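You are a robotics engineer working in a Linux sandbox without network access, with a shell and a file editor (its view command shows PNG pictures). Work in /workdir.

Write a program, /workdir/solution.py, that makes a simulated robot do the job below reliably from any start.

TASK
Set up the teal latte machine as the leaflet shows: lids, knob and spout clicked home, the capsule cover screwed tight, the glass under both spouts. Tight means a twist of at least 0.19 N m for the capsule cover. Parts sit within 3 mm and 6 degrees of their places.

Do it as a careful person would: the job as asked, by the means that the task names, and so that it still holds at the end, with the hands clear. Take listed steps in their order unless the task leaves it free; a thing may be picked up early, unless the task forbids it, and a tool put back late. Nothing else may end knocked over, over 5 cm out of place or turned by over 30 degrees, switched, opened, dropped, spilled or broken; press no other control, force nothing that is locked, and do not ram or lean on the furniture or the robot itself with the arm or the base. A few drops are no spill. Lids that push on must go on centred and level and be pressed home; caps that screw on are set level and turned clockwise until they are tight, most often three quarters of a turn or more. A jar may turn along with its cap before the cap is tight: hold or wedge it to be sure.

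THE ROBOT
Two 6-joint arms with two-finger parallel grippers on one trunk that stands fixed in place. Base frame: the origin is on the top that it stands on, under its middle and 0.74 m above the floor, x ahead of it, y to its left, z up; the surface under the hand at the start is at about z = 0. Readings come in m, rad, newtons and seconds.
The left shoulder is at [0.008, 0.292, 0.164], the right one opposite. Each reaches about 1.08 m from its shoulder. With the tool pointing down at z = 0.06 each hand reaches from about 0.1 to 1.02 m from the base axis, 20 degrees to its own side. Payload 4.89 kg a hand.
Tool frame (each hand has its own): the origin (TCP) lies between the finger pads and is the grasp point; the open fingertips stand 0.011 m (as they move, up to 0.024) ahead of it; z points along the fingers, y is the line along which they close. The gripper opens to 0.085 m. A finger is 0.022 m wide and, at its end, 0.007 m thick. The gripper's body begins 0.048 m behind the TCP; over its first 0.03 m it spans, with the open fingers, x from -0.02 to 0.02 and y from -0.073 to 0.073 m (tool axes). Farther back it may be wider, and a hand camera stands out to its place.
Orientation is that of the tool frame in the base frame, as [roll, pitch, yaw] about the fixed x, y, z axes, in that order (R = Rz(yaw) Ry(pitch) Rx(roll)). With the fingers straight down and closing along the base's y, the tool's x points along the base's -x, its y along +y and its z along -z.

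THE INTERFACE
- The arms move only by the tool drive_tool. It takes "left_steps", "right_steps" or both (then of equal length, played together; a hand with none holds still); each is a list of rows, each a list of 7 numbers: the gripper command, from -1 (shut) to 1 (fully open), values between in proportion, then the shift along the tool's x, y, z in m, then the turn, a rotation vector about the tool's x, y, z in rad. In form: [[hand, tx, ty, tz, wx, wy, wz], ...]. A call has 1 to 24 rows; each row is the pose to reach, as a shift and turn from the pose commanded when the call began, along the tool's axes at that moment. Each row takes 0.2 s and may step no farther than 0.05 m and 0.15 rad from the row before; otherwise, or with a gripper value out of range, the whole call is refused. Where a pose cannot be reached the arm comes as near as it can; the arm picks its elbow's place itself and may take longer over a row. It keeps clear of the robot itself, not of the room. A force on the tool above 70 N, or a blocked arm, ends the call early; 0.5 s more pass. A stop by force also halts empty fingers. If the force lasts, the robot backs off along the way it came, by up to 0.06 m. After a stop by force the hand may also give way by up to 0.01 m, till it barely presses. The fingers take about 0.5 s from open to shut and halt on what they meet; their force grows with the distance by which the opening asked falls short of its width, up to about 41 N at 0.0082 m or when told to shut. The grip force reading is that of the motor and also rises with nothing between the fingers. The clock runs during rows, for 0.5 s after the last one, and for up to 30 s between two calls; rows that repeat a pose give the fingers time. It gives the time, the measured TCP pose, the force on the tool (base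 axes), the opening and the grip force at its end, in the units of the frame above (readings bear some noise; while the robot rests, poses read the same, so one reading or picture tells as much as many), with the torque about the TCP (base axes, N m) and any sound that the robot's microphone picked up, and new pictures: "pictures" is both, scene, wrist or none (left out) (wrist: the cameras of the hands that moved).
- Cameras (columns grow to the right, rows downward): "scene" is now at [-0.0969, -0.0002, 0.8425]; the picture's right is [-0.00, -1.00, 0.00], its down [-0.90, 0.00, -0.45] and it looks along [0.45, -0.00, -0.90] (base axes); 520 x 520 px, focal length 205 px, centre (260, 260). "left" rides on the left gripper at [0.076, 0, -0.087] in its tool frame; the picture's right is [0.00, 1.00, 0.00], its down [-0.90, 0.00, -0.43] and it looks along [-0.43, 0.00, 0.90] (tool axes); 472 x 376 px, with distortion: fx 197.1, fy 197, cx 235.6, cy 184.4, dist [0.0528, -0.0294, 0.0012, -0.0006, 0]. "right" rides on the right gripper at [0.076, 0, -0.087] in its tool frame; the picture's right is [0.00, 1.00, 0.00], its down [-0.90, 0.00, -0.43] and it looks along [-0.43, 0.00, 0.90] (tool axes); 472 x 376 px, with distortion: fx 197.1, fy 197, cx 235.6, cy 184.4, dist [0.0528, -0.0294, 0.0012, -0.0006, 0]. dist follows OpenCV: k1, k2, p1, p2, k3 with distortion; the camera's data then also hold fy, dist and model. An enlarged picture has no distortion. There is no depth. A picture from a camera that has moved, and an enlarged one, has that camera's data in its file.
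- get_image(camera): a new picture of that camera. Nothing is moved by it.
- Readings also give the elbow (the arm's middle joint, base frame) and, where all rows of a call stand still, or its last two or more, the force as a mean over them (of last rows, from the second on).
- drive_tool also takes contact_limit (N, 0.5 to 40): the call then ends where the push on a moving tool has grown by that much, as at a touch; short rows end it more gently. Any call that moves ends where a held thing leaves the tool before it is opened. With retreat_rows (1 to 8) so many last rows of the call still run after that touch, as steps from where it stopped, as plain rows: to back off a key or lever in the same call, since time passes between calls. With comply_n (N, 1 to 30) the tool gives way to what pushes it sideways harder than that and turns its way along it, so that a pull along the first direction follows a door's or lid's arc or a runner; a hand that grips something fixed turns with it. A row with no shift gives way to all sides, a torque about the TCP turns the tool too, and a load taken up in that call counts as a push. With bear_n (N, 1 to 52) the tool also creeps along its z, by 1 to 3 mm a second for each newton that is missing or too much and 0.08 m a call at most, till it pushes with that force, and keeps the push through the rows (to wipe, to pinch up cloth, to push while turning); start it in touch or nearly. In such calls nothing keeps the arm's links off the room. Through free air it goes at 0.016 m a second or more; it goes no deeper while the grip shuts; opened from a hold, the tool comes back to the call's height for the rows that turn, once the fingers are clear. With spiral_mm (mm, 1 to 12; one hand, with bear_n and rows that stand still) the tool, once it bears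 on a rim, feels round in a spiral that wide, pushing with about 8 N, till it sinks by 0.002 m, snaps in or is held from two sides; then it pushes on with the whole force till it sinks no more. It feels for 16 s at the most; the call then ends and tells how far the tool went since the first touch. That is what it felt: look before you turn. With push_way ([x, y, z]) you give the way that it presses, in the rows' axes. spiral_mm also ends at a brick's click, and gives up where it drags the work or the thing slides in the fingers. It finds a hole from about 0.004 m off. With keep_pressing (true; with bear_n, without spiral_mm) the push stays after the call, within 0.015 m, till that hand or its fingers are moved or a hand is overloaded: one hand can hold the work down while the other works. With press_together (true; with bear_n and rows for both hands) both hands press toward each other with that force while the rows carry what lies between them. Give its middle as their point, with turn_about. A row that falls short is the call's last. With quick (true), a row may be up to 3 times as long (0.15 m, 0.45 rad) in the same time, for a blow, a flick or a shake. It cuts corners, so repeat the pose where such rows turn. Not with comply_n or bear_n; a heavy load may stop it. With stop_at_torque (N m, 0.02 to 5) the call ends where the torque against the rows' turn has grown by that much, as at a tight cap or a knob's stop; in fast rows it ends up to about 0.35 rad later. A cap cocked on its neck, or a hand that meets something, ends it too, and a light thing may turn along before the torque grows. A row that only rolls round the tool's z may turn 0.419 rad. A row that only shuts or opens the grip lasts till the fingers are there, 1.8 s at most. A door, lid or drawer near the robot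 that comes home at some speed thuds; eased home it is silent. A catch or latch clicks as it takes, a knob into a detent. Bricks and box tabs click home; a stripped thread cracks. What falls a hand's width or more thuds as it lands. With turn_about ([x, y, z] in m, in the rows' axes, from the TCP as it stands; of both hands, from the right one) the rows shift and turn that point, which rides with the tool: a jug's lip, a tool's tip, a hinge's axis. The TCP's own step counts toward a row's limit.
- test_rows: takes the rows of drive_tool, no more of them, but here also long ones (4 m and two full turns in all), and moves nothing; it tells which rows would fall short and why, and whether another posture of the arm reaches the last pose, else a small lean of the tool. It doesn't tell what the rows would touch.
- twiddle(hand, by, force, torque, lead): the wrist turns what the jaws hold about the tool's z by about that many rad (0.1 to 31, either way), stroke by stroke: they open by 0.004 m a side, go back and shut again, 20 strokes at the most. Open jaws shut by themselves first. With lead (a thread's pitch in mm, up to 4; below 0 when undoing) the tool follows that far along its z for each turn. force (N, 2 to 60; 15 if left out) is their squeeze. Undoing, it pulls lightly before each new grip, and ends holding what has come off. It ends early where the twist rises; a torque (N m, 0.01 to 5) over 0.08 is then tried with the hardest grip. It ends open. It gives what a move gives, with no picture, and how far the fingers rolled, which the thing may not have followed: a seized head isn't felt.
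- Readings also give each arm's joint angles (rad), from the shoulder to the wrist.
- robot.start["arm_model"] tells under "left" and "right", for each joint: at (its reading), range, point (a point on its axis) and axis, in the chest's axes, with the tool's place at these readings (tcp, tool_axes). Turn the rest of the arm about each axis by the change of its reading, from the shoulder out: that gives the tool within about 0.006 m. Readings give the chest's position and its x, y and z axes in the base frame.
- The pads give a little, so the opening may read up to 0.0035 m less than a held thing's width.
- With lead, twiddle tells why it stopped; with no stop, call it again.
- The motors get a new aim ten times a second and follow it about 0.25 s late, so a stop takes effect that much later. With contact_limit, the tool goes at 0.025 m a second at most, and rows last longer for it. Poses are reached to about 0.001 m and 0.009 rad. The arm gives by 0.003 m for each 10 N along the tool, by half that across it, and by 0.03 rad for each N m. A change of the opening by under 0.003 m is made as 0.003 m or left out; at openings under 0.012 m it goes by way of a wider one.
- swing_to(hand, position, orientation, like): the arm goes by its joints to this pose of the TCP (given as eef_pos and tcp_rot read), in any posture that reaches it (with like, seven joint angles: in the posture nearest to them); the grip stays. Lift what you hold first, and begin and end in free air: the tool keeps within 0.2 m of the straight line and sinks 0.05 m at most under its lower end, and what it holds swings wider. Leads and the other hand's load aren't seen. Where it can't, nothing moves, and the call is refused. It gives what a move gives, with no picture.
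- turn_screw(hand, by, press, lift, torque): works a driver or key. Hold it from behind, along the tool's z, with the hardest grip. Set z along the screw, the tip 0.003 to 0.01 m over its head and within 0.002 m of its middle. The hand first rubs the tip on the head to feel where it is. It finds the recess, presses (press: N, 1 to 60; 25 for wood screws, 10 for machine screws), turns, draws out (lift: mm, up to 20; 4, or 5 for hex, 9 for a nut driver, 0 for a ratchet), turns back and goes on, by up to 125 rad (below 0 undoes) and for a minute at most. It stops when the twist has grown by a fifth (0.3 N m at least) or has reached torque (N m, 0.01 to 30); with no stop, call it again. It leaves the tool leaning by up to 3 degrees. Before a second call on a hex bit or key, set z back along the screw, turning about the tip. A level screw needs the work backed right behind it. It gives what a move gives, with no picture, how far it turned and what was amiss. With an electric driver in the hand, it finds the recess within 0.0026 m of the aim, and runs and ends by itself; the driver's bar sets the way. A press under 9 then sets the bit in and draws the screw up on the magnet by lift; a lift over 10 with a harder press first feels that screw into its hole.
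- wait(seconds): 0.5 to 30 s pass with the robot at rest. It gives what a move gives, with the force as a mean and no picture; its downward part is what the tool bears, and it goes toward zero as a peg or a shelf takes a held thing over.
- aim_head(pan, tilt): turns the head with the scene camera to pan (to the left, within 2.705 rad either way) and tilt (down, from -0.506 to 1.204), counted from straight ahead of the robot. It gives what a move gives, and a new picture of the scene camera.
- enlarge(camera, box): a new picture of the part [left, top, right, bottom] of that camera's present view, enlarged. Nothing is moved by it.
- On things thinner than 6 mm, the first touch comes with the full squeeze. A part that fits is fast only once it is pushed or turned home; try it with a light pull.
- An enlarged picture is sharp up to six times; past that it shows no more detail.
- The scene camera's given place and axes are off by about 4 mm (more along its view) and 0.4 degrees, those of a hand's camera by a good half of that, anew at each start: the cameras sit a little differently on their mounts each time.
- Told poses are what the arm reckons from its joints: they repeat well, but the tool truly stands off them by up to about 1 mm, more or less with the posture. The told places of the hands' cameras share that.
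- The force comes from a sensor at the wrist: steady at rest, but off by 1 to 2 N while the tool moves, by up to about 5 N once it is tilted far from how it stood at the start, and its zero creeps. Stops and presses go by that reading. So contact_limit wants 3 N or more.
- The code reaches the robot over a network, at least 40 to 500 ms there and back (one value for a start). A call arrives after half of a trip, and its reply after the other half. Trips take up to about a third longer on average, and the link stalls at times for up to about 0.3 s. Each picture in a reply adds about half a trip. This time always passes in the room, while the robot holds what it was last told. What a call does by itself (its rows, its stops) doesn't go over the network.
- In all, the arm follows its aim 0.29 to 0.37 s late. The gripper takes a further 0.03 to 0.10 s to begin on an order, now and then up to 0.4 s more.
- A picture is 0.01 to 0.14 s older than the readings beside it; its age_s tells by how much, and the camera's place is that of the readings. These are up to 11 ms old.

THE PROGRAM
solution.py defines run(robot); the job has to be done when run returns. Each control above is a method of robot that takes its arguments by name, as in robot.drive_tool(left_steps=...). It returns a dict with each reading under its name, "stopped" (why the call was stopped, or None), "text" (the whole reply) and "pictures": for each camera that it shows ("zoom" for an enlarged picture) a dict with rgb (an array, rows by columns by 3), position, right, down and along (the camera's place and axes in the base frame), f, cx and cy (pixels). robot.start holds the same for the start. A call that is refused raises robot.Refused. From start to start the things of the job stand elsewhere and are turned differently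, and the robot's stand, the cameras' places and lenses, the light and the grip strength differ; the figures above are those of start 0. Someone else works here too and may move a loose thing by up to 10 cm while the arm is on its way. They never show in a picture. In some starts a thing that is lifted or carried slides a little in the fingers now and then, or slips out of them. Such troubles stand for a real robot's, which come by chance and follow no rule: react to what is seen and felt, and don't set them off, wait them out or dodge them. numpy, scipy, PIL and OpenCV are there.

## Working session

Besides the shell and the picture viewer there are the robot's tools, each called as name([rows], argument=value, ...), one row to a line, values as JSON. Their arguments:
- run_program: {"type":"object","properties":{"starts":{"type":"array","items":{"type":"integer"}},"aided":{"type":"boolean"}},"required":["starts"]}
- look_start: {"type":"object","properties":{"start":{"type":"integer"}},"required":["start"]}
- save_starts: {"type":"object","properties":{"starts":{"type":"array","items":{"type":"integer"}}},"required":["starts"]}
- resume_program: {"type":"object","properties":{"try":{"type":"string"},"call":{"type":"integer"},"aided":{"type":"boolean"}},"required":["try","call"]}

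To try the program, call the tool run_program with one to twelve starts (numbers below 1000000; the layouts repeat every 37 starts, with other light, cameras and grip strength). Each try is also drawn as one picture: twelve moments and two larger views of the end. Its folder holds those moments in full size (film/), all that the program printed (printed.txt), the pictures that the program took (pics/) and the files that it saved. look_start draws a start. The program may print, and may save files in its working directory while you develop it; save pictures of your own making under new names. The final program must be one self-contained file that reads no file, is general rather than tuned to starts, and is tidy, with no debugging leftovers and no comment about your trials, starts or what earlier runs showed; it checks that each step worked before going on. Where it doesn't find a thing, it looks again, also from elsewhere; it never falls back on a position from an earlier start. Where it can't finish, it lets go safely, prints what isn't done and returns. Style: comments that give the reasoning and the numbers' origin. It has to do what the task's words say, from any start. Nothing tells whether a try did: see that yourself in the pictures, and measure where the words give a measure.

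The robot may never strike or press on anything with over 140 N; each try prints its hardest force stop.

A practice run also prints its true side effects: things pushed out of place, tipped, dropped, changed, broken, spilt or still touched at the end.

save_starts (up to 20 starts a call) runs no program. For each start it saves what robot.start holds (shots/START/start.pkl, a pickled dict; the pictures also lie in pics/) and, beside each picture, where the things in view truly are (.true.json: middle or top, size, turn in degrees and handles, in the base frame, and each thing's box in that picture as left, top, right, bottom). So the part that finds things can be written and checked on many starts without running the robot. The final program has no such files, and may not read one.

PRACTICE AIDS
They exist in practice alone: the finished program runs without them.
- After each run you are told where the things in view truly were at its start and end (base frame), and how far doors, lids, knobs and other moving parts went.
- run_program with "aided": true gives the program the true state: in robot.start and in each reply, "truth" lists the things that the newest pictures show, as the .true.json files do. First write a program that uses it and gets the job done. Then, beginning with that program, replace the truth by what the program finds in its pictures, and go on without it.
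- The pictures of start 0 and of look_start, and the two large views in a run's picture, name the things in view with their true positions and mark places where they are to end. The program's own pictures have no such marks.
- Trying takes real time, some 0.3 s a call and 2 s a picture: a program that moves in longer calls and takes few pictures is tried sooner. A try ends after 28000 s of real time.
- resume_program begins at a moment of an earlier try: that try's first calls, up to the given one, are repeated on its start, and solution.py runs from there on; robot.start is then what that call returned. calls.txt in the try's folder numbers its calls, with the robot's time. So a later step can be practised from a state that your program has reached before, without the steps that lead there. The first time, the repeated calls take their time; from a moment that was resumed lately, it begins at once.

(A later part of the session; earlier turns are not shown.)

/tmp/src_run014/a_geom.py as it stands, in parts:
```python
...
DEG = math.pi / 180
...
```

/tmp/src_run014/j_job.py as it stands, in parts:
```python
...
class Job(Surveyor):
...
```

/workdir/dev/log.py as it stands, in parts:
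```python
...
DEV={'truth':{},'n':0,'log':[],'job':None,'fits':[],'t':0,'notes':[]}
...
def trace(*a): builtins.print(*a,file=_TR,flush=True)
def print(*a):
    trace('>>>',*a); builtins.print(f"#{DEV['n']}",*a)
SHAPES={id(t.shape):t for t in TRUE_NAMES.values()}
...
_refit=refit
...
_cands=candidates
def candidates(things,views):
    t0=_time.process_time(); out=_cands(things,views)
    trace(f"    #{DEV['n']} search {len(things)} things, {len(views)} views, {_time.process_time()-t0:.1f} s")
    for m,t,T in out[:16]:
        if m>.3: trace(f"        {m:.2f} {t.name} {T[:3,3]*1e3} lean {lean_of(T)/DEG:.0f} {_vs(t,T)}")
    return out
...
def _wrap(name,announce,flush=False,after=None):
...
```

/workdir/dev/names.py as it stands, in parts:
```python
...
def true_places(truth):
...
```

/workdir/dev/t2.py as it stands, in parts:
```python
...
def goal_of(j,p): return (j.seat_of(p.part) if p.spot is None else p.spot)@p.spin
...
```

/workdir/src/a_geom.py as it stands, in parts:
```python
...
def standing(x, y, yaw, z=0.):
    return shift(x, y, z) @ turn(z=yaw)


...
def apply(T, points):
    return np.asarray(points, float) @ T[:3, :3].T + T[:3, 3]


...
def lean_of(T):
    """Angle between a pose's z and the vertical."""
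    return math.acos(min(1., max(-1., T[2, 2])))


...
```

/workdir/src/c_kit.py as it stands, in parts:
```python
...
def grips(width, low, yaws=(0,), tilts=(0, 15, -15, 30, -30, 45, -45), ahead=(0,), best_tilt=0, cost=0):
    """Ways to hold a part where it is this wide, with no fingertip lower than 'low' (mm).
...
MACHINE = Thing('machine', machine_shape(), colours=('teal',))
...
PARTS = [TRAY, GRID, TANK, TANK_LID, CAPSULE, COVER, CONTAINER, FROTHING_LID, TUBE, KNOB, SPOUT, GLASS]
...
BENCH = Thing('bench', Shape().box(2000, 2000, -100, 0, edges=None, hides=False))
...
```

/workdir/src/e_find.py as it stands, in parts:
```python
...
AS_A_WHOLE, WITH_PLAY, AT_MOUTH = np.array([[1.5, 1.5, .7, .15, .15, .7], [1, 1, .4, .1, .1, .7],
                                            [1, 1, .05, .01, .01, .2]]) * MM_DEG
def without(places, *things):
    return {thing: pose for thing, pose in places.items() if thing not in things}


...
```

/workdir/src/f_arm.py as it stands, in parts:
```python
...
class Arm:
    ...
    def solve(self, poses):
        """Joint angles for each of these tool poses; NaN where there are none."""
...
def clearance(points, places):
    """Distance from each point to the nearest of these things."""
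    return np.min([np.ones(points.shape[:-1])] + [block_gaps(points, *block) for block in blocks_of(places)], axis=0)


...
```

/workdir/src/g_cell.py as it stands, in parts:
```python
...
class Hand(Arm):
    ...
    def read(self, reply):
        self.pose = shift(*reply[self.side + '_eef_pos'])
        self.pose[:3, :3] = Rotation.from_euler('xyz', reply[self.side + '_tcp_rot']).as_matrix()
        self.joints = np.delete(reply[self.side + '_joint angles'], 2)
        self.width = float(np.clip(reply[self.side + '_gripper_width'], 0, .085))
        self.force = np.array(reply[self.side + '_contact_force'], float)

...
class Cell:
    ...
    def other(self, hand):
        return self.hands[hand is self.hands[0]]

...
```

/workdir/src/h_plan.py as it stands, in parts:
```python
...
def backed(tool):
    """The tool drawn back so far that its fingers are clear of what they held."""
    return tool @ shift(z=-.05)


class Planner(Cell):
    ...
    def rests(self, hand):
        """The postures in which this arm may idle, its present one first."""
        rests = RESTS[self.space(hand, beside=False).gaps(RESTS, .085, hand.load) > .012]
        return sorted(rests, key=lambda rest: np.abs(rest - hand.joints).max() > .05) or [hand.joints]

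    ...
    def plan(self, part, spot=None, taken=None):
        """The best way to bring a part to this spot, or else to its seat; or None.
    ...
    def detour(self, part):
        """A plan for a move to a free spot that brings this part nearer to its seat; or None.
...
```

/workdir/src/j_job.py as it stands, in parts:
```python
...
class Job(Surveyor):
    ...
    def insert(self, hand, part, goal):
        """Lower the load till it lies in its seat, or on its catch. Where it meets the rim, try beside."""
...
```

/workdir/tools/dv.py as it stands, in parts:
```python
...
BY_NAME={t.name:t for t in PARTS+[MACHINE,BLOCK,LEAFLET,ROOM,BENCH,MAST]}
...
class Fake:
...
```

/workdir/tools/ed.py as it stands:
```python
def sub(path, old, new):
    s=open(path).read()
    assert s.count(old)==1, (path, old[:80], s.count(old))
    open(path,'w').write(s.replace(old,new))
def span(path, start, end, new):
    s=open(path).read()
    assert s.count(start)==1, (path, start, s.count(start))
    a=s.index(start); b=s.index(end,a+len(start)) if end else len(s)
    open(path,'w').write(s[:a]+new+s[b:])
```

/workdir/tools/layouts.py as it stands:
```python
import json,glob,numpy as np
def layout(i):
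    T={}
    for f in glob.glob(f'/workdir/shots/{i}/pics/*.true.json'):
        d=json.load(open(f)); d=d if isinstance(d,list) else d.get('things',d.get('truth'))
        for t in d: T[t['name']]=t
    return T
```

```bash
cd /workdir && cat dev/log.py dev/names.py dev/t2.py dev/t11.py tools/build.py tools/dv.py tools/ed.py tools/showlog.py
```

```text
import pickle, traceback, os, builtins, time as _time
from PIL import Image as _Image
np.set_printoptions(precision=2,suppress=True,linewidth=200)
DEV={'truth':{},'n':0,'log':[],'job':None,'fits':[],'t':0,'notes':[]}
os.makedirs('fits',exist_ok=True)
_TR=open('trace.txt','w')
def trace(*a): builtins.print(*a,file=_TR,flush=True)
def print(*a):
    trace('>>>',*a); builtins.print(f"#{DEV['n']}",*a)
SHAPES={id(t.shape):t for t in TRUE_NAMES.values()}
SOCKETS={id(p.socket):p for p in PARTS}
class _Robot:
    def __init__(s,robot): s.robot=robot; s.start=robot.start; s.Refused=robot.Refused
    def __getattr__(s,control):
        def f(**a):
            DEV['n']+=1; r=getattr(s.robot,control)(**a); DEV['last']=r; return r
        return f
_call=Cell.call
def _logged(self,control,**a):
    DEV['job']=self; DEV['last']=None
    try: return _call(self,control,**a)
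    finally:
        if DEV['last']: _note(self,control,a,DEV['last'])
def _note(self,control,a,r):
    DEV['t']=r.get('time',DEV['t'])
    for t in r.get('truth') or []:
        o=DEV['truth'].get(t['name']); DEV['truth'][t['name']]=t
        th=TRUE_NAMES.get(t['name'])
        if o and th in self.places and th not in self.seated and DEV.get('stage')!='slide_tray' and norm(np.subtract(o['centre'],t['centre']))>.004 and norm(np.subtract(t['centre'][:2],self.places[th][:2,3]))>(.03 if th is SPOUT else .006): print(f"TRUTH MOVED {t['name']} {o['centre']} -> {t['centre']} tilt {t.get('tilt')}")
    extra=[l for l in r['text'].split('\n') if l and not l.startswith(('left_','right_','time','chest','head pan','left:','right:','zoom','scene','left joints allow','right joints allow'))]
    h=[x for x in self.hands if x.side+'_steps' in a or a.get('hand')==x.side]
    if h and (r['stopped'] or extra or control!='drive_tool' or DEV.get('all')):
        h=h[0]; txt=' | '.join(extra).replace('the force on the tool changed by as much as was asked; the commanded pose now lies on the row\'s line, as far along as the tool got','TOUCH')
        trace(f"    #{DEV['n']} t={r['time']:.0f} {control} {h.side} p={h.pose[:3,3]*1e3} F={h.force} M={np.array(r[h.side+'_moment'])} w={h.width*1e3:.1f} ff={r[h.side+'_finger_force']}", txt[:330])
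    for k,p in r['pictures'].items():
        DEV['log'].append(dict(p,n=DEV['n'],kind=k,cam=a.get('camera'),truth=dict(DEV['truth']),seen=[t['name'] for t in r.get('truth') or []],stage=DEV.get('stage'),
            places={t.name:P.copy() for t,P in self.places.items()},seated=[t.name for t in self.seated],scene_mount=self.scene.mount.copy(),
            hunches=[(t.name,P.copy()) for t,P in self.hunches],
            hands={x.side:dict(pose=x.pose.copy(),joints=x.joints.copy(),width=x.width,mount=x.camera.mount.copy(),on_carrier=x.camera.on_carrier,load=x.load and (x.load[0].name,x.load[1].copy())) for x in self.hands}))
        DEV['log'][-1]['rgb']=cv2.imencode('.png',p['rgb'])[1]
Cell.call=_logged
def _vs(thing,T):
    tr=true_places(DEV['truth'].values()).get(thing)
    return '' if tr is None else f"vs truth {(T[:3,3]-tr[:3,3])*1e3} {wrap(yaw_of(T)-yaw_of(tr),thing.period or 1e-9)/DEG:.1f}"
def _save(v,shape,T,label):
    im=v.rgb.copy()
    for p in v.edges(shape,inv(v.pose)@T)[1]: cv2.circle(im,tuple(np.round(p*8).astype(int)),6,(255,0,0),-1,cv2.LINE_AA,3)
    cv2.putText(im,f"{DEV['n']} {label}",(3,14),0,.5,(255,255,0),1,cv2.LINE_AA)
    _Image.fromarray(im).save(f"fits/{DEV['n']:04d}_{label[:-5].replace(' ','_')}.jpg",quality=85)
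_refit=refit
def refit(views,shape,pose,spread,*a,**k):
    new,met=_refit(views,shape,pose,spread,*a,**k)
    if DEV.get('stage') in ('measure','measure_load','measure_seat','check'): DEV['fits'].append((views[-1],shape,pose,new,met))
    return new,met
_cands=candidates
def candidates(things,views):
    t0=_time.process_time(); out=_cands(things,views)
    trace(f"    #{DEV['n']} search {len(things)} things, {len(views)} views, {_time.process_time()-t0:.1f} s")
    for m,t,T in out[:16]:
        if m>.3: trace(f"        {m:.2f} {t.name} {T[:3,3]*1e3} lean {lean_of(T)/DEG:.0f} {_vs(t,T)}")
    return out
_ident=identify
def identify(view,things,hunch):
    m,t,T=out=_ident(view,things,hunch)
    trace(f"    #{DEV['n']} identify {hunch[0].name} -> {m:.2f} {t.name} {T[:3,3]*1e3} lean {lean_of(T)/DEG:.0f} {_vs(t,T)}")
    _save(view,t.shape,T,f"{t.name} {m:.2f}")
    return out
_judge=judge
def judge(views,thing,pose):
    r=_judge(views,thing,pose)
    if DEV.get('stage')=='review': trace(f"    #{DEV['n']} review {DEV['log'][-1]['cam']} {thing.name} met {r[1]:.2f} moved {norm(r[0][:3,3]-pose[:3,3])*1e3:.1f}", 'DOUBT' if r[1]<.4 or norm(r[0][:3,3]-pose[:3,3])>.005 else '')
    return r
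def _flush():
    F=DEV['fits']; DEV['fits']=[]
    for key in dict.fromkeys((id(f[0]),id(f[1])) for f in F):
        G=[f for f in F if (id(f[0]),id(f[1]))==key]; v,shape,_,new,met=max(G,key=lambda f:f[4]); pose=G[0][2]; key=key[1]
        if DEV.get('was')=='measure_load' and met<G[0][4]+.05: v,shape,_,new,met=G[0]
        thing=SHAPES.get(key) or SOCKETS[key].host; name=thing.name+('' if key in SHAPES else ' socket')
        trace(f"    #{DEV['n']} {DEV.get('was')} {name} met {met:.2f} moved {(new[:3,3]-pose[:3,3])*1e3} {rotvec(inv(pose)@new)/DEG}",_vs(thing,new))
        _save(v,shape,new,f"{name} {met:.2f}")
def _wrap(name,announce,flush=False,after=None):
    f=getattr(Job,name,None)
    if f is None: return
    def g(self,*a,**k):
        d=[x.name if isinstance(x,Thing) else x.side if isinstance(x,Hand) else f"{x.part.name} [{x.hand.side} cost {x.cost:.1f} tilt {math.asin(np.clip(x.tool[2,0],-1,1))/-DEG:.0f} w {x.part.grips[x.grip].width*1e3:.0f}{' BENCH' if x.spot is not None else ''}]" if isinstance(x,Plan) else '' for x in a]
        if announce: trace(f"#{DEV['n']} t={DEV['t']:.0f} == {name}",*d)
        old=DEV.get('stage'); DEV['stage']=name; was=DEV.get('all')
        if name in ('press',): DEV['all']=True
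        if flush: DEV['fits']=[]
        try: return f(self,*a,**k)
        finally:
            DEV['stage']=old; DEV['all']=was; DEV['was']=name
            if flush: _flush()
            if after: after(self,*a)
    setattr(Job,name,g)
def _short(self,hand,part,goal=None):
    if hand.load and goal is not None: trace(f"    {part.name}: load - goal {(hand.load_pose[:3,3]-goal[:3,3])*1e3} F={hand.force}")
def _cal(self,hand=None):
    c=hand.camera if hand else self.scene
    if MACHINE in self.places: trace('    mount',c.mount[:3]*1e3,c.mount[3:]/DEG,'machine',_vs(MACHINE,self.places[MACHINE]),'leaflet',_vs(LEAFLET,self.places.get(LEAFLET,np.eye(4))))
for _n in ('take','put','finish','set_down','slide_tray','press_with_fingertips','screw','back_off','detour','go_and_see','lose','wind_up','tiles'): _wrap(_n,True)
for _n in ('calibrate','get_bearings'): _wrap(_n,True,after=_cal)
for _n in ('review','follow_hunches'): _wrap(_n,False)
for _n in ('measure','measure_load','measure_seat','check'): _wrap(_n,False,True)
for _n in ('insert','press'): _wrap(_n,False,after=_short)
_run=run
def run(robot):
    for t in robot.start.get('truth') or []: DEV['truth'][t['name']]=t
    try: _run(_Robot(robot))
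    except Exception:
        trace(traceback.format_exc()); builtins.print(traceback.format_exc()[-600:])
    pickle.dump(DEV['log'],open('log.pkl','wb'))
    job=DEV['job']
    if DEV['truth']:
        job.call('get_image',camera='scene')
        TP=true_places(DEV['truth'].values()); W={MACHINE:TP[MACHINE]}; bad=[]
        for p in PARTS:
            W[p]=W[p.host]@p.seat; d=inv(W[p])@TP[p]; yaw=wrap(yaw_of(d),p.period if len(p.turns)<3 else 1e-9)/DEG
            trace('final',p.name,d[:3,3]*1e3,round(yaw,1))
            if norm(d[:3,3])>.0025 or abs(yaw)>4: bad.append(f"{p.name} {norm(d[:3,3])*1e3:.1f} mm {yaw:.0f} deg")
        builtins.print('off:',bad if len(bad)<4 else len(bad))
    builtins.print(f"calls {DEV['n']} time {DEV['t']:.0f} cpu {_time.process_time():.0f}")
TRUE_NAMES={'teal latte machine':MACHINE,'small drip tray':TRAY,'drip grid':GRID,'tall water tank':TANK,'water tank lid':TANK_LID,'purple coffee capsule':CAPSULE,'capsule cover':COVER,'short milk container':CONTAINER,'frothing lid':FROTHING_LID,'suction tube':TUBE,'froth knob':KNOB,'milk spout':SPOUT,'latte glass':GLASS,'drying block':BLOCK,'leaflet':LEAFLET}
def true_places(truth):
    out={}
    for t in truth:
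        th=TRUE_NAMES.get(t['name'])
        if th is None: continue
        z=0 if th in (LEAFLET,MACHINE,BLOCK) else t['foot_top_z'][0]
        P=standing(*t['centre'][:2],t['yaw']*DEG,z)
        if th is SPOUT: P=standing(*t['centre'][:2],t['yaw']*DEG,t['centre'][2])@turn(y=-t['tilt']*DEG)@shift(.024,0,-.015)
        out[th]=P
    if BLOCK not in out and TUBE in out:
        out[BLOCK]=out[TUBE]@inv(IN_BLOCK[TUBE]); out[BLOCK][2,3]=0
    if LEAFLET in out: out[ROOM]=out[LEAFLET]
    return out
exec(open('/workdir/tools/dv.py').read())
from layouts import layout
import time
def goal_of(j,p): return (j.seat_of(p.part) if p.spot is None else p.spot)@p.spin
def show(j,part,p,t,tag=''):
    G=goal_of(j,p); T=G@p.tool; m=inv(j.places[MACHINE])@T
    print(f'  {tag}{part.name:15s} cost {p.cost:5.1f} {p.hand.side:5s} rest {p.rest[0]/DEG:4.0f},{p.rest[1]:.1f} tilt {math.asin(T[2,0])/-DEG:4.0f} w {part.grips[p.grip].width*1e3:.0f} cam dir {yaw_of(m)/DEG:5.0f} goal {G[:2,3]*1e3} t {time.time()-t:.1f}')
def play(j,quiet=False):
    notes=[]
    for h in j.hands: h.joints=j.rests(h)[0]
    for part in PARTS:
        for _ in range(6):
            if part not in j.places: break
            t=time.time(); p=j.plan(part) or j.detour(part)
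            if not p: notes.append('NONE '+part.name); break
            moved=p.part; G=goal_of(j,p)
            if not quiet or p.cost>9: show(j,moved,p,t,'* ' if p.spot is not None else '')
            j.other(p.hand).joints=p.rest; p.hand.joints=p.hand.solve(raised(backed(G@p.tool),0))[0]
            j.places[moved]=G
            if p.spot is None: break
            notes.append(f'{moved.name} for {part.name}')
        else: notes.append('LOOP '+part.name)
        j.places[part]=j.places[part.host]@part.seat; j.seated.append(part)
    return notes
if __name__=='__main__':
  for i in map(int,sys.argv[2:]):
    j=Job(Fake(i)); j.places.update(true_places(layout(i).values()))
    print('layout',i,[len(j.rests(h)) for h in j.hands], 'start gaps',[j.space(h).gaps(h.joints,.085)*1e3 for h in j.hands])
    t0=time.time(); print(play(j,sys.argv[1]=='q'),f'{time.time()-t0:.0f} s',flush=True)
__name__='x'
exec(open('/workdir/dev/t2.py').read())
H=Job(Fake(0)).hands
def rand_layout(seed):
    r=np.random.default_rng(seed)
    M=standing(r.uniform(.295,.43),r.uniform(-.08,.11),(-90+r.uniform(-5,5))*DEG)
    L=standing(min(.624,M[0,3]+r.uniform(.21,.25)),np.clip(M[1,3]-r.uniform(0,.04),-.07,.08),-90*DEG)
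    P={BENCH:np.eye(4),MAST:np.eye(4),MACHINE:M,LEAFLET:L,ROOM:L}
    for th in [BLOCK,TANK,CONTAINER,TANK_LID,FROTHING_LID,TRAY,GRID,GLASS,COVER,CAPSULE,KNOB]:
        while True:
            T=standing(r.uniform(.05,.55),r.uniform(-.43,.52),r.uniform(0,6.28))
            if norm(T[:2,3]-M[:2,3])>.43: continue
            pts=apply(T,th.shape.hull)
            if clearance(pts,without(P,BENCH)).min()<.024: continue
            lim=.2 if th in (BLOCK,TANK,CONTAINER) else .125
            if min(norm(T[:2,3]-(.06,s*.42)) for s in (1,-1))<lim: continue
            if min(np.linalg.norm(pts[:,None]-h.links(h.joints)[1][0,3:6],axis=2).min() for h in H)<.085: continue
            if th is BLOCK and T[1,3]>-.1: continue
            P[th]=T; break
    for p,o in IN_BLOCK.items(): P[p]=P[BLOCK]@o
    return P
for seed in range(int(sys.argv[1]),int(sys.argv[2])):
    j=Job(Fake(0)); j.places=rand_layout(seed); t0=time.time()
    print('seed',seed,(j.places[MACHINE][:2,3]*1e3).round(),play(j,True),f'{time.time()-t0:.0f} s',flush=True)
import sys,glob
parts=sorted(glob.glob('/workdir/src/*.py'))+['/workdir/dev/%s.py'%n for n in sys.argv[1:]]
open('/workdir/solution.py','w').write(''.join(open(p).read() for p in parts))
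compile(open('/workdir/solution.py').read(),'solution.py','exec')
print('built',sum(1 for _ in open('/workdir/solution.py')),'lines')
import sys,pickle,glob,os
sys.path.insert(0,'/workdir/tools')
for _f in sorted(glob.glob('/workdir/src/*.py')):
    exec(compile(open(_f).read(),_f,'exec'))
from mont import mont
from PIL import Image
np.set_printoptions(precision=2,suppress=True,linewidth=170)
def draw(view,items,scale=1,label='',reach=None):
    im=cv2.resize(view.rgb,None,fx=scale,fy=scale,interpolation=cv2.INTER_CUBIC).copy()
    for shape,seen in items:
        s,px,n,d,w=view.edges(shape,seen)
        for p in px:
            cv2.circle(im,tuple(np.round(((p+.5)*scale-.5)*8).astype(int)),6,(255,0,0),-1,cv2.LINE_AA,3)
    cv2.putText(im,label,(3,12),0,.42,(255,255,0),1,cv2.LINE_AA)
    return Image.fromarray(im)
exec(open('/workdir/dev/names.py').read())
BY_NAME={t.name:t for t in PARTS+[MACHINE,BLOCK,LEAFLET,ROOM,BENCH,MAST]}
def load_log(run):
    L=pickle.load(open(glob.glob(f'/workdir/runs/{run}*/log.pkl')[0],'rb'))
    for p in L: p['rgb']=cv2.imdecode(p['rgb'],cv2.IMREAD_UNCHANGED)
    return L
class Fake:
    def __init__(s,i=0): s.start=pickle.load(open(f'/workdir/shots/{i}/start.pkl','rb'))
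def job_at(p,start=0):
    j=Job(Fake(start)); j.places={BY_NAME[k]:v for k,v in p['places'].items()}
    for h in j.hands:
        d=p['hands'][h.side]; h.pose=d['pose']; h.joints=d['joints']; h.width=d['width']; h.camera.mount[:]=d['mount']; h.camera.on_carrier=d.get('on_carrier',h.camera.on_carrier); h.load=d['load'] and (BY_NAME[d['load'][0]],d['load'][1])
    j.seated=[BY_NAME[n] for n in p.get('seated',[])]
    j.scene.mount[:]=p.get('scene_mount',0)
    if p['cam']=='scene': j.scene.on_carrier=Camera(p,np.eye(4)).on_carrier
    return j
def view_of(p,j=None):
    j=j or job_at(p); h=[h for h in j.hands if h.side==p['cam']]; h=h[0] if h else None
    return j,h,j.outlook(h,picture=p)
def sub(path, old, new):
    s=open(path).read()
    assert s.count(old)==1, (path, old[:80], s.count(old))
    open(path,'w').write(s.replace(old,new))
def span(path, start, end, new):
    s=open(path).read()
    assert s.count(start)==1, (path, start, s.count(start))
    a=s.index(start); b=s.index(end,a+len(start)) if end else len(s)
    open(path,'w').write(s[:a]+new+s[b:])
import sys,pickle,re
from PIL import Image, ImageDraw
sys.path.insert(0,'tools')
from mont import mont
L=pickle.load(open(sys.argv[1],'rb')); pat=sys.argv[2]; cols=int(sys.argv[3]) if len(sys.argv)>3 else 4; size=int(sys.argv[4]) if len(sys.argv)>4 else None
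ims=[]
for i,p in enumerate(L):
    if re.search(pat,p['tag']):
        im=Image.fromarray(p['rgb']); ImageDraw.Draw(im).text((3,3),f"{i} {p['tag']}",fill=(255,255,0)); ims.append(im)
mont(ims,'pics/m.png',cols,size)
```

```bash
cd /workdir && python3 - <<'E'
import sys; sys.path.insert(0,'tools')
from ed import *
span('dev/log.py',"_refit=refit\n","_cands=candidates",'''_refit=refit
def refit(view,shape,pose,spread,*a,**k):
    new,met=_refit(view,shape,pose,spread,*a,**k)
    if not DEV.get('seeking') and DEV.get('stage') in ('measure_seat','calibrate'): DEV['fits'].append((view,shape,pose,new,met))
    return new,met
_seek=seek
def seek(view,shape,pose,*a,**k):
    DEV['seeking']=True
    try: new,met=_seek(view,shape,pose,*a,**k)
    finally: DEV['seeking']=False
    if DEV.get('stage') in ('measure','measure_load','check'): DEV['fits'].append((view,shape,pose,new,met))
    return new,met
_fit=fit
def fit(terms,spread,reaches):
    x,met=_fit(terms,spread,reaches)
    if spread is AS_A_WHOLE: trace(f"    #{DEV['n']} whole met {met:.2f} x {x/MM_DEG}")
    return x,met
''')
span('dev/log.py',"def candidates(things,views):","    for m,t,T in out[:16]",'''def candidates(rests,views):
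    t0=_time.process_time(); out=_cands(rests,views)
    trace(f"    #{DEV['n']} search {len(rests)} rests, {len(views)} views, {_time.process_time()-t0:.1f} s")
''')
span('dev/log.py',"    for key in dict.fromkeys(","        thing=SHAPES","""    for v,shape,pose,new,met in F:
        key=id(shape)
""")
sub('dev/log.py',"x.part.grips[x.grip].width","x.grip.width")
sub('dev/log.py',"for _n in ('calibrate','get_bearings'): _wrap(_n,True,after=_cal)","_wrap('calibrate',True,True,after=_cal); _wrap('get_bearings',True,after=_cal)")
sub('dev/log.py',"'wind_up','tiles')","'wind_up','tiles','hand_on','righting','parking')")
sub('dev/log.py',"hunches=[(t.name,P.copy()) for t,P in self.hunches],","hunches=[(t.name,P.copy()) for t,P in self.hunches],dropped=[t.name for t in self.dropped],")
sub('dev/t2.py',"part.grips[p.grip].width","p.grip.width")
sub('tools/dv.py',"    j.scene.mount[:]","    j.dropped={BY_NAME[n] for n in p.get('dropped',[])}\n    j.scene.mount[:]")
E
python3 tools/build.py names log && (python3 dev/t2.py v 0 1 > /tmp/a.txt 2>&1 & python3 dev/t2.py q 2 3 4 5 6 7 8 9 10 11 > /tmp/b.txt 2>&1; wait; cat /tmp/a.txt /tmp/b.txt)
```

```text
built 2389 lines
layout 0 [11, 9] start gaps [array([50.]), array([50.])]
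  drip tray       cost   7.0 left  rest   20,-0.1 tilt  -24 w 56 cam dir    90 goal [301.96 -59.04] t 1.3
  drip grid       cost   5.2 left  rest   20,-0.1 tilt   26 w 56 cam dir   -90 goal [327.9  -60.85] t 1.8
  water tank      cost   1.7 right rest    0,-0.2 tilt    0 w 54 cam dir    -0 goal [399.3   28.38] t 1.9
  tank lid        cost   1.6 left  rest    0,-0.2 tilt    0 w 12 cam dir  -180 goal [399.3   28.38] t 0.3
  capsule cover   cost   1.7 left  rest    0,-0.2 tilt    0 w 55 cam dir  -135 goal [397.93 -65.75] t 0.8
  milk container  cost   2.5 right rest    0,-0.2 tilt   15 w 54 cam dir    -0 goal [ 321.48 -152.63] t 0.4
  frothing lid    cost   2.7 right rest    0,-0.2 tilt    0 w 55 cam dir    -0 goal [ 321.48 -152.63] t 0.5
  suction tube    cost   1.6 right rest    0,-0.2 tilt    0 w 16 cam dir   -45 goal [ 324.5  -166.87] t 0.5
  froth knob      cost   4.2 left  rest    0,-0.2 tilt   15 w 28 cam dir  -180 goal [ 324.5  -166.87] t 2.6
  milk spout      cost   2.9 left  rest    0,-0.2 tilt    0 w 16 cam dir  -180 goal [ 310.33 -125.79] t 0.4
  glass           cost   2.7 right rest    0,-0.2 tilt  -60 w 52 cam dir    45 goal [326.9  -60.78] t 1.0
[] 12 s
layout 1 [9, 9] start gaps [array([50.]), array([50.])]
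  drip tray       cost   4.5 left  rest    0,-0.2 tilt   12 w 56 cam dir   -90 goal [325.96 -16.76] t 0.6
  drip grid       cost   7.6 right rest    0,-0.2 tilt   26 w 56 cam dir   -90 goal [351.95 -17.21] t 0.4
  water tank      cost   1.9 left  rest    0,-0.2 tilt    0 w 54 cam dir  -180 goal [418.59  75.64] t 0.3
  tank lid        cost   1.2 left  rest    0,-0.2 tilt    0 w 12 cam dir  -180 goal [418.59  75.64] t 0.4
  capsule         cost   1.4 right rest    0,-0.2 tilt    0 w 26 cam dir   -60 goal [422.14 -18.44] t 0.6
  capsule cover   cost   2.0 right rest    0,-0.2 tilt    0 w 55 cam dir   -60 goal [422.14 -18.44] t 0.6
  milk container  cost   4.4 right rest    0,-0.2 tilt  -30 w 54 cam dir  -180 goal [ 350.35 -109.2 ] t 0.5
  frothing lid    cost   1.7 left  rest    0,-0.2 tilt    0 w 55 cam dir  -180 goal [ 350.35 -109.2 ] t 0.5
  suction tube    cost   1.1 right rest    0,-0.2 tilt    0 w 16 cam dir   -45 goal [ 354.1  -123.27] t 0.5
  froth knob      cost   3.6 right rest    0,-0.2 tilt    0 w 28 cam dir   -60 goal [ 354.1  -123.27] t 0.4
  milk spout      cost   2.9 right rest    0,-0.2 tilt    0 w 16 cam dir    -0 goal [337.8  -82.98] t 0.4
  glass           cost   3.5 left  rest    0,-0.2 tilt  -52 w 52 cam dir    75 goal [350.95 -17.2 ] t 0.8
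[] 6 s
layout 2 [12, 9] start gaps [array([50.]), array([50.])]
  * drip tray       cost   9.1 left  rest    0,-0.2 tilt   30 w 74 cam dir   -90 goal [520. 400.] t 7.6
['drip tray for drip tray'] 14 s
layout 3 [11, 9] start gaps [array([50.]), array([50.])]
[] 8 s
layout 4 [13, 10] start gaps [array([-5.62]), array([21.44])]
['drip grid for drip grid', 'tank lid for tank lid'] 25 s
layout 5 [12, 9] start gaps [array([50.]), array([5.58])]
[] 8 s
layout 6 [11, 9] start gaps [array([50.]), array([50.])]
['glass for drip tray'] 14 s
layout 7 [11, 9] start gaps [array([50.]), array([50.])]
[] 10 s
layout 8 [11, 10] start gaps [array([50.]), array([45.85])]
['drip tray for drip tray', 'capsule cover for capsule cover'] 19 s
layout 9 [11, 9] start gaps [array([50.]), array([49.])]
[] 8 s
layout 10 [10, 9] start gaps [array([50.]), array([50.])]
[] 12 s
layout 11 [11, 9] start gaps [array([24.81]), array([5.7])]
['capsule cover for drip tray'] 9 s
```

```bash
cd /workdir && cat > dev/t50.py <<'E'
__name__='x'
exec(open('/workdir/dev/t2.py').read())
def drop(j,part,rest,r):
    a,b=j.places[part][:2,3],j.places[MACHINE][:2,3]
    for _ in range(1000):
        xy=a+(b-a)*r.uniform(0,1)+r.normal(0,.04,2)
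        T=standing(*xy,r.uniform(0,6.28))@rest
        if clearance(apply(T,part.shape.hull),without(j.places,part,BENCH)).min()>.004 and xy[0]>.1: return T
names=sys.argv[2].split(','); N=int(sys.argv[1])
for part in PARTS:
  if not any(n in part.name for n in names): continue
  for k,(rest,_) in enumerate(part.falls):
    res=[]
    for seed in range(N):
        r=np.random.default_rng(seed*100+k); i=(seed*5+k)%12
        j=Job(Fake(i)); j.places.update(true_places(layout(i).values()))
        if part not in j.places: j.places[part]=standing(.3,.3,0)
        for q in PARTS[:PARTS.index(part)]: j.places[q]=j.places[q.host]@q.seat; j.seated.append(q)
        for h in j.hands: h.joints=j.rests(h)[0]
        j.places[part]=T0=drop(j,part,rest,r); j.dropped.add(part); t=time.time(); notes=[]
        gap=clearance(apply(T0,part.shape.hull),without(j.places,part,BENCH)).min()
        for _ in range(7):
            p=j.plan(part) or j.detour(part)
            if not p: notes.append('NONE'); break
            G=goal_of(j,p); j.other(p.hand).joints=p.rest; p.hand.joints=p.hand.solve(backed(G@p.tool))[0]; j.places[p.part]=G
            if p.spot is None: notes.append('seat'); break
            notes.append(f'{lean_of(G)/DEG:.0f}' if p.part is part else p.part.name)
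        else: notes.append('LOOP')
        res.append(f"{'>'.join(notes)}({gap*1e3:.0f}mm {time.time()-t:.0f}s)")
    print(f'{part.name:14s} fall {k} lean {lean_of(rest)/DEG:.0f}:',*res,flush=True)
E
(timeout 560 python3 dev/t50.py 4 knob,capsule,tube,spout,glass > /tmp/a.txt 2>&1 & timeout 560 python3 dev/t50.py 3 drip,tank,container,frothing > /tmp/b.txt 2>&1; wait; cat /tmp/a.txt /tmp/b.txt)
```

```text
capsule        fall 0 lean 106: seat(162mm 1s) 106>seat(9mm 2s) 106>seat(79mm 5s) seat(31mm 2s)
capsule        fall 1 lean 180: 106>106>seat(48mm 8s) 106>106>seat(15mm 8s) 106>seat(53mm 3s) 106>106>106>106>106>106>106>LOOP(50mm 16s)
capsule cover  fall 0 lean 90: 90>0>seat(13mm 3s) 0>seat(45mm 1s) 90>0>seat(158mm 2s) 90>0>seat(49mm 1s)
capsule cover  fall 1 lean 90: 0>seat(107mm 1s) 0>seat(24mm 3s) NONE(13mm 1s) 90>0>seat(19mm 2s)
capsule cover  fall 2 lean 90: 0>seat(28mm 1s) 90>0>seat(53mm 3s) 0>seat(13mm 2s) 0>seat(18mm 1s)
capsule cover  fall 3 lean 90: 0>seat(78mm 2s) 90>0>seat(36mm 4s) 0>seat(36mm 1s) 90>0>seat(8mm 3s)
capsule cover  fall 4 lean 150: 90>0>seat(33mm 2s) 90>0>seat(51mm 2s) 90>0>seat(63mm 3s) 90>90>0>seat(47mm 11s)
capsule cover  fall 5 lean 180: 90>0>seat(116mm 3s) 90>90>0>seat(18mm 3s) 90>0>seat(32mm 2s) 90>90>0>seat(35mm 5s)
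suction tube   fall 0 lean 88: NONE(9mm 0s) 88>seat(6mm 1s) seat(5mm 0s) seat(14mm 0s)
froth knob     fall 0 lean 90: 90>0>seat(59mm 2s) 0>seat(49mm 1s) 0>seat(69mm 1s) 0>seat(33mm 1s)
froth knob     fall 1 lean 180: 90>90>0>seat(26mm 4s) 90>0>seat(17mm 2s) 90>0>seat(101mm 2s) 90>90>90>90>90>90>90>LOOP(23mm 10s)
milk spout     fall 0 lean 90: NONE(28mm 3s) NONE(20mm 0s) NONE(12mm 4s) NONE(7mm 0s)
milk spout     fall 1 lean 90: 90>90>90>90>90>90>90>LOOP(12mm 7s) 90>seat(35mm 1s) 90>seat(13mm 1s) NONE(6mm 0s)
glass          fall 0 lean 86: 86>seat(21mm 1s) seat(6mm 0s) 86>seat(58mm 3s) NONE(8mm 0s)
glass          fall 1 lean 180: 86>seat(12mm 1s) 86>seat(69mm 2s) 86>86>seat(17mm 1s) 86>86>seat(30mm 2s)
drip tray      fall 0 lean 90: 0>seat(49mm 3s) 90>0>seat(5mm 2s) 90>0>seat(89mm 11s)
drip tray      fall 1 lean 90: 0>seat(5mm 1s) 0>glass>0>seat(29mm 15s) capsule cover>water tank>90>0>seat(10mm 13s)
drip tray      fall 2 lean 180: 90>90>0>seat(29mm 12s) 90>90>0>seat(16mm 17s) 90>0>seat(61mm 3s)
drip grid      fall 0 lean 75: NONE(6mm 0s) NONE(24mm 0s) NONE(97mm 0s)
drip grid      fall 1 lean 180: 75>NONE(8mm 9s) 75>NONE(9mm 8s) 75>NONE(24mm 7s)
water tank     fall 0 lean 90: NONE(29mm 0s) NONE(11mm 0s) NONE(9mm 0s)
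water tank     fall 1 lean 90: 90>seat(36mm 1s) 90>seat(20mm 1s) 90>seat(64mm 1s)
water tank     fall 2 lean 180: 90>90>seat(30mm 4s) 180>90>90>seat(39mm 4s) 90>seat(31mm 1s)
tank lid       fall 0 lean 75: NONE(120mm 0s) NONE(4mm 0s) NONE(158mm 3s)
tank lid       fall 1 lean 180: NONE(4mm 8s) 75>NONE(68mm 4s) NONE(22mm 0s)
milk container fall 0 lean 90: 90>seat(55mm 5s) 90>seat(15mm 3s) 90>seat(30mm 2s)
milk container fall 1 lean 90: seat(46mm 0s) seat(10mm 0s) 90>seat(10mm 6s)
milk container fall 2 lean 180: 90>90>seat(9mm 13s) 90>90>seat(8mm 13s) 90>90>seat(21mm 11s)
frothing lid   fall 0 lean 90: 90>0>seat(9mm 13s) 90>0>seat(31mm 3s) 0>seat(71mm 1s)
frothing lid   fall 1 lean 90: 0>seat(18mm 1s) 0>seat(31mm 1s) 0>seat(63mm 1s)
frothing lid   fall 2 lean 180: 180>90>0>seat(42mm 5s) 90>0>seat(25mm 3s) 90>90>0>seat(9mm 5s)
frothing lid   fall 3 lean 90: 90>0>seat(39mm 6s) 90>0>seat(14mm 7s) 0>seat(20mm 2s)
frothing lid   fall 4 lean 90: 90>0>seat(47mm 4s) 90>0>seat(29mm 3s) 90>0>seat(135mm 3s)
```

```bash
cd /workdir && ls runs | tr '\n' ' '; echo; grep -H -i "slipped\|left the tool" runs/*/printed.txt | cut -c1-170
```

```text
002_start5 003_start5 004_start5 005_start6 006_start9 007_start9 008_start2 008_start6 008_start9 009_start37 009_start38 009_start39 009_start40 009_start41 009_start42 009_start43 009_start44 009_start45 009_start46 009_start47 009_start48 010_start42 010_start45 011_start42 012_start37 012_start41 012_start45 013_start74 013_start75 013_start76 013_start77 013_start78 013_start79 013_start80 013_start81 013_start82 013_start83 013_start84 013_start85 014_start74 014_start75 014_start76 014_start77 014_start78 014_start79 014_start80 014_start81 014_start82 014_start83 014_start84 014_start85 
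runs/009_start38/printed.txt:    #321 t=602 drive_tool right p=[ 343.  -416.1   67.5] F=[ 0.4 -0.5 -0.1] M=[0.06 0.04 0.  ] w=18.5 ff=0.0 stopped in row 7 (right hand): t
runs/009_start38/printed.txt:the froth knob has slipped out of the fingers.
runs/013_start74/printed.txt:#172 Trouble: the tank lid has slipped out of the fingers.
runs/013_start74/printed.txt:#294 Trouble: the tank lid has slipped out of the fingers.
runs/013_start84/printed.txt:#155 Trouble: the tank lid has slipped out of the fingers.
runs/014_start74/printed.txt:#453 Trouble: the capsule has slipped out of the fingers.
runs/014_start80/printed.txt:#188 Trouble: the tank lid has slipped out of the fingers.
runs/014_start81/printed.txt:#380 Trouble: the frothing lid has slipped out of the fingers.
runs/014_start82/printed.txt:#404 Trouble: the froth knob has slipped out of the fingers.
```

```bash
cd /workdir; ls runs/014_start82 | head -20
```

```text
calls.txt
film
film.png
fits
log.pkl
pics
printed.txt
solution.py
trace.txt
```

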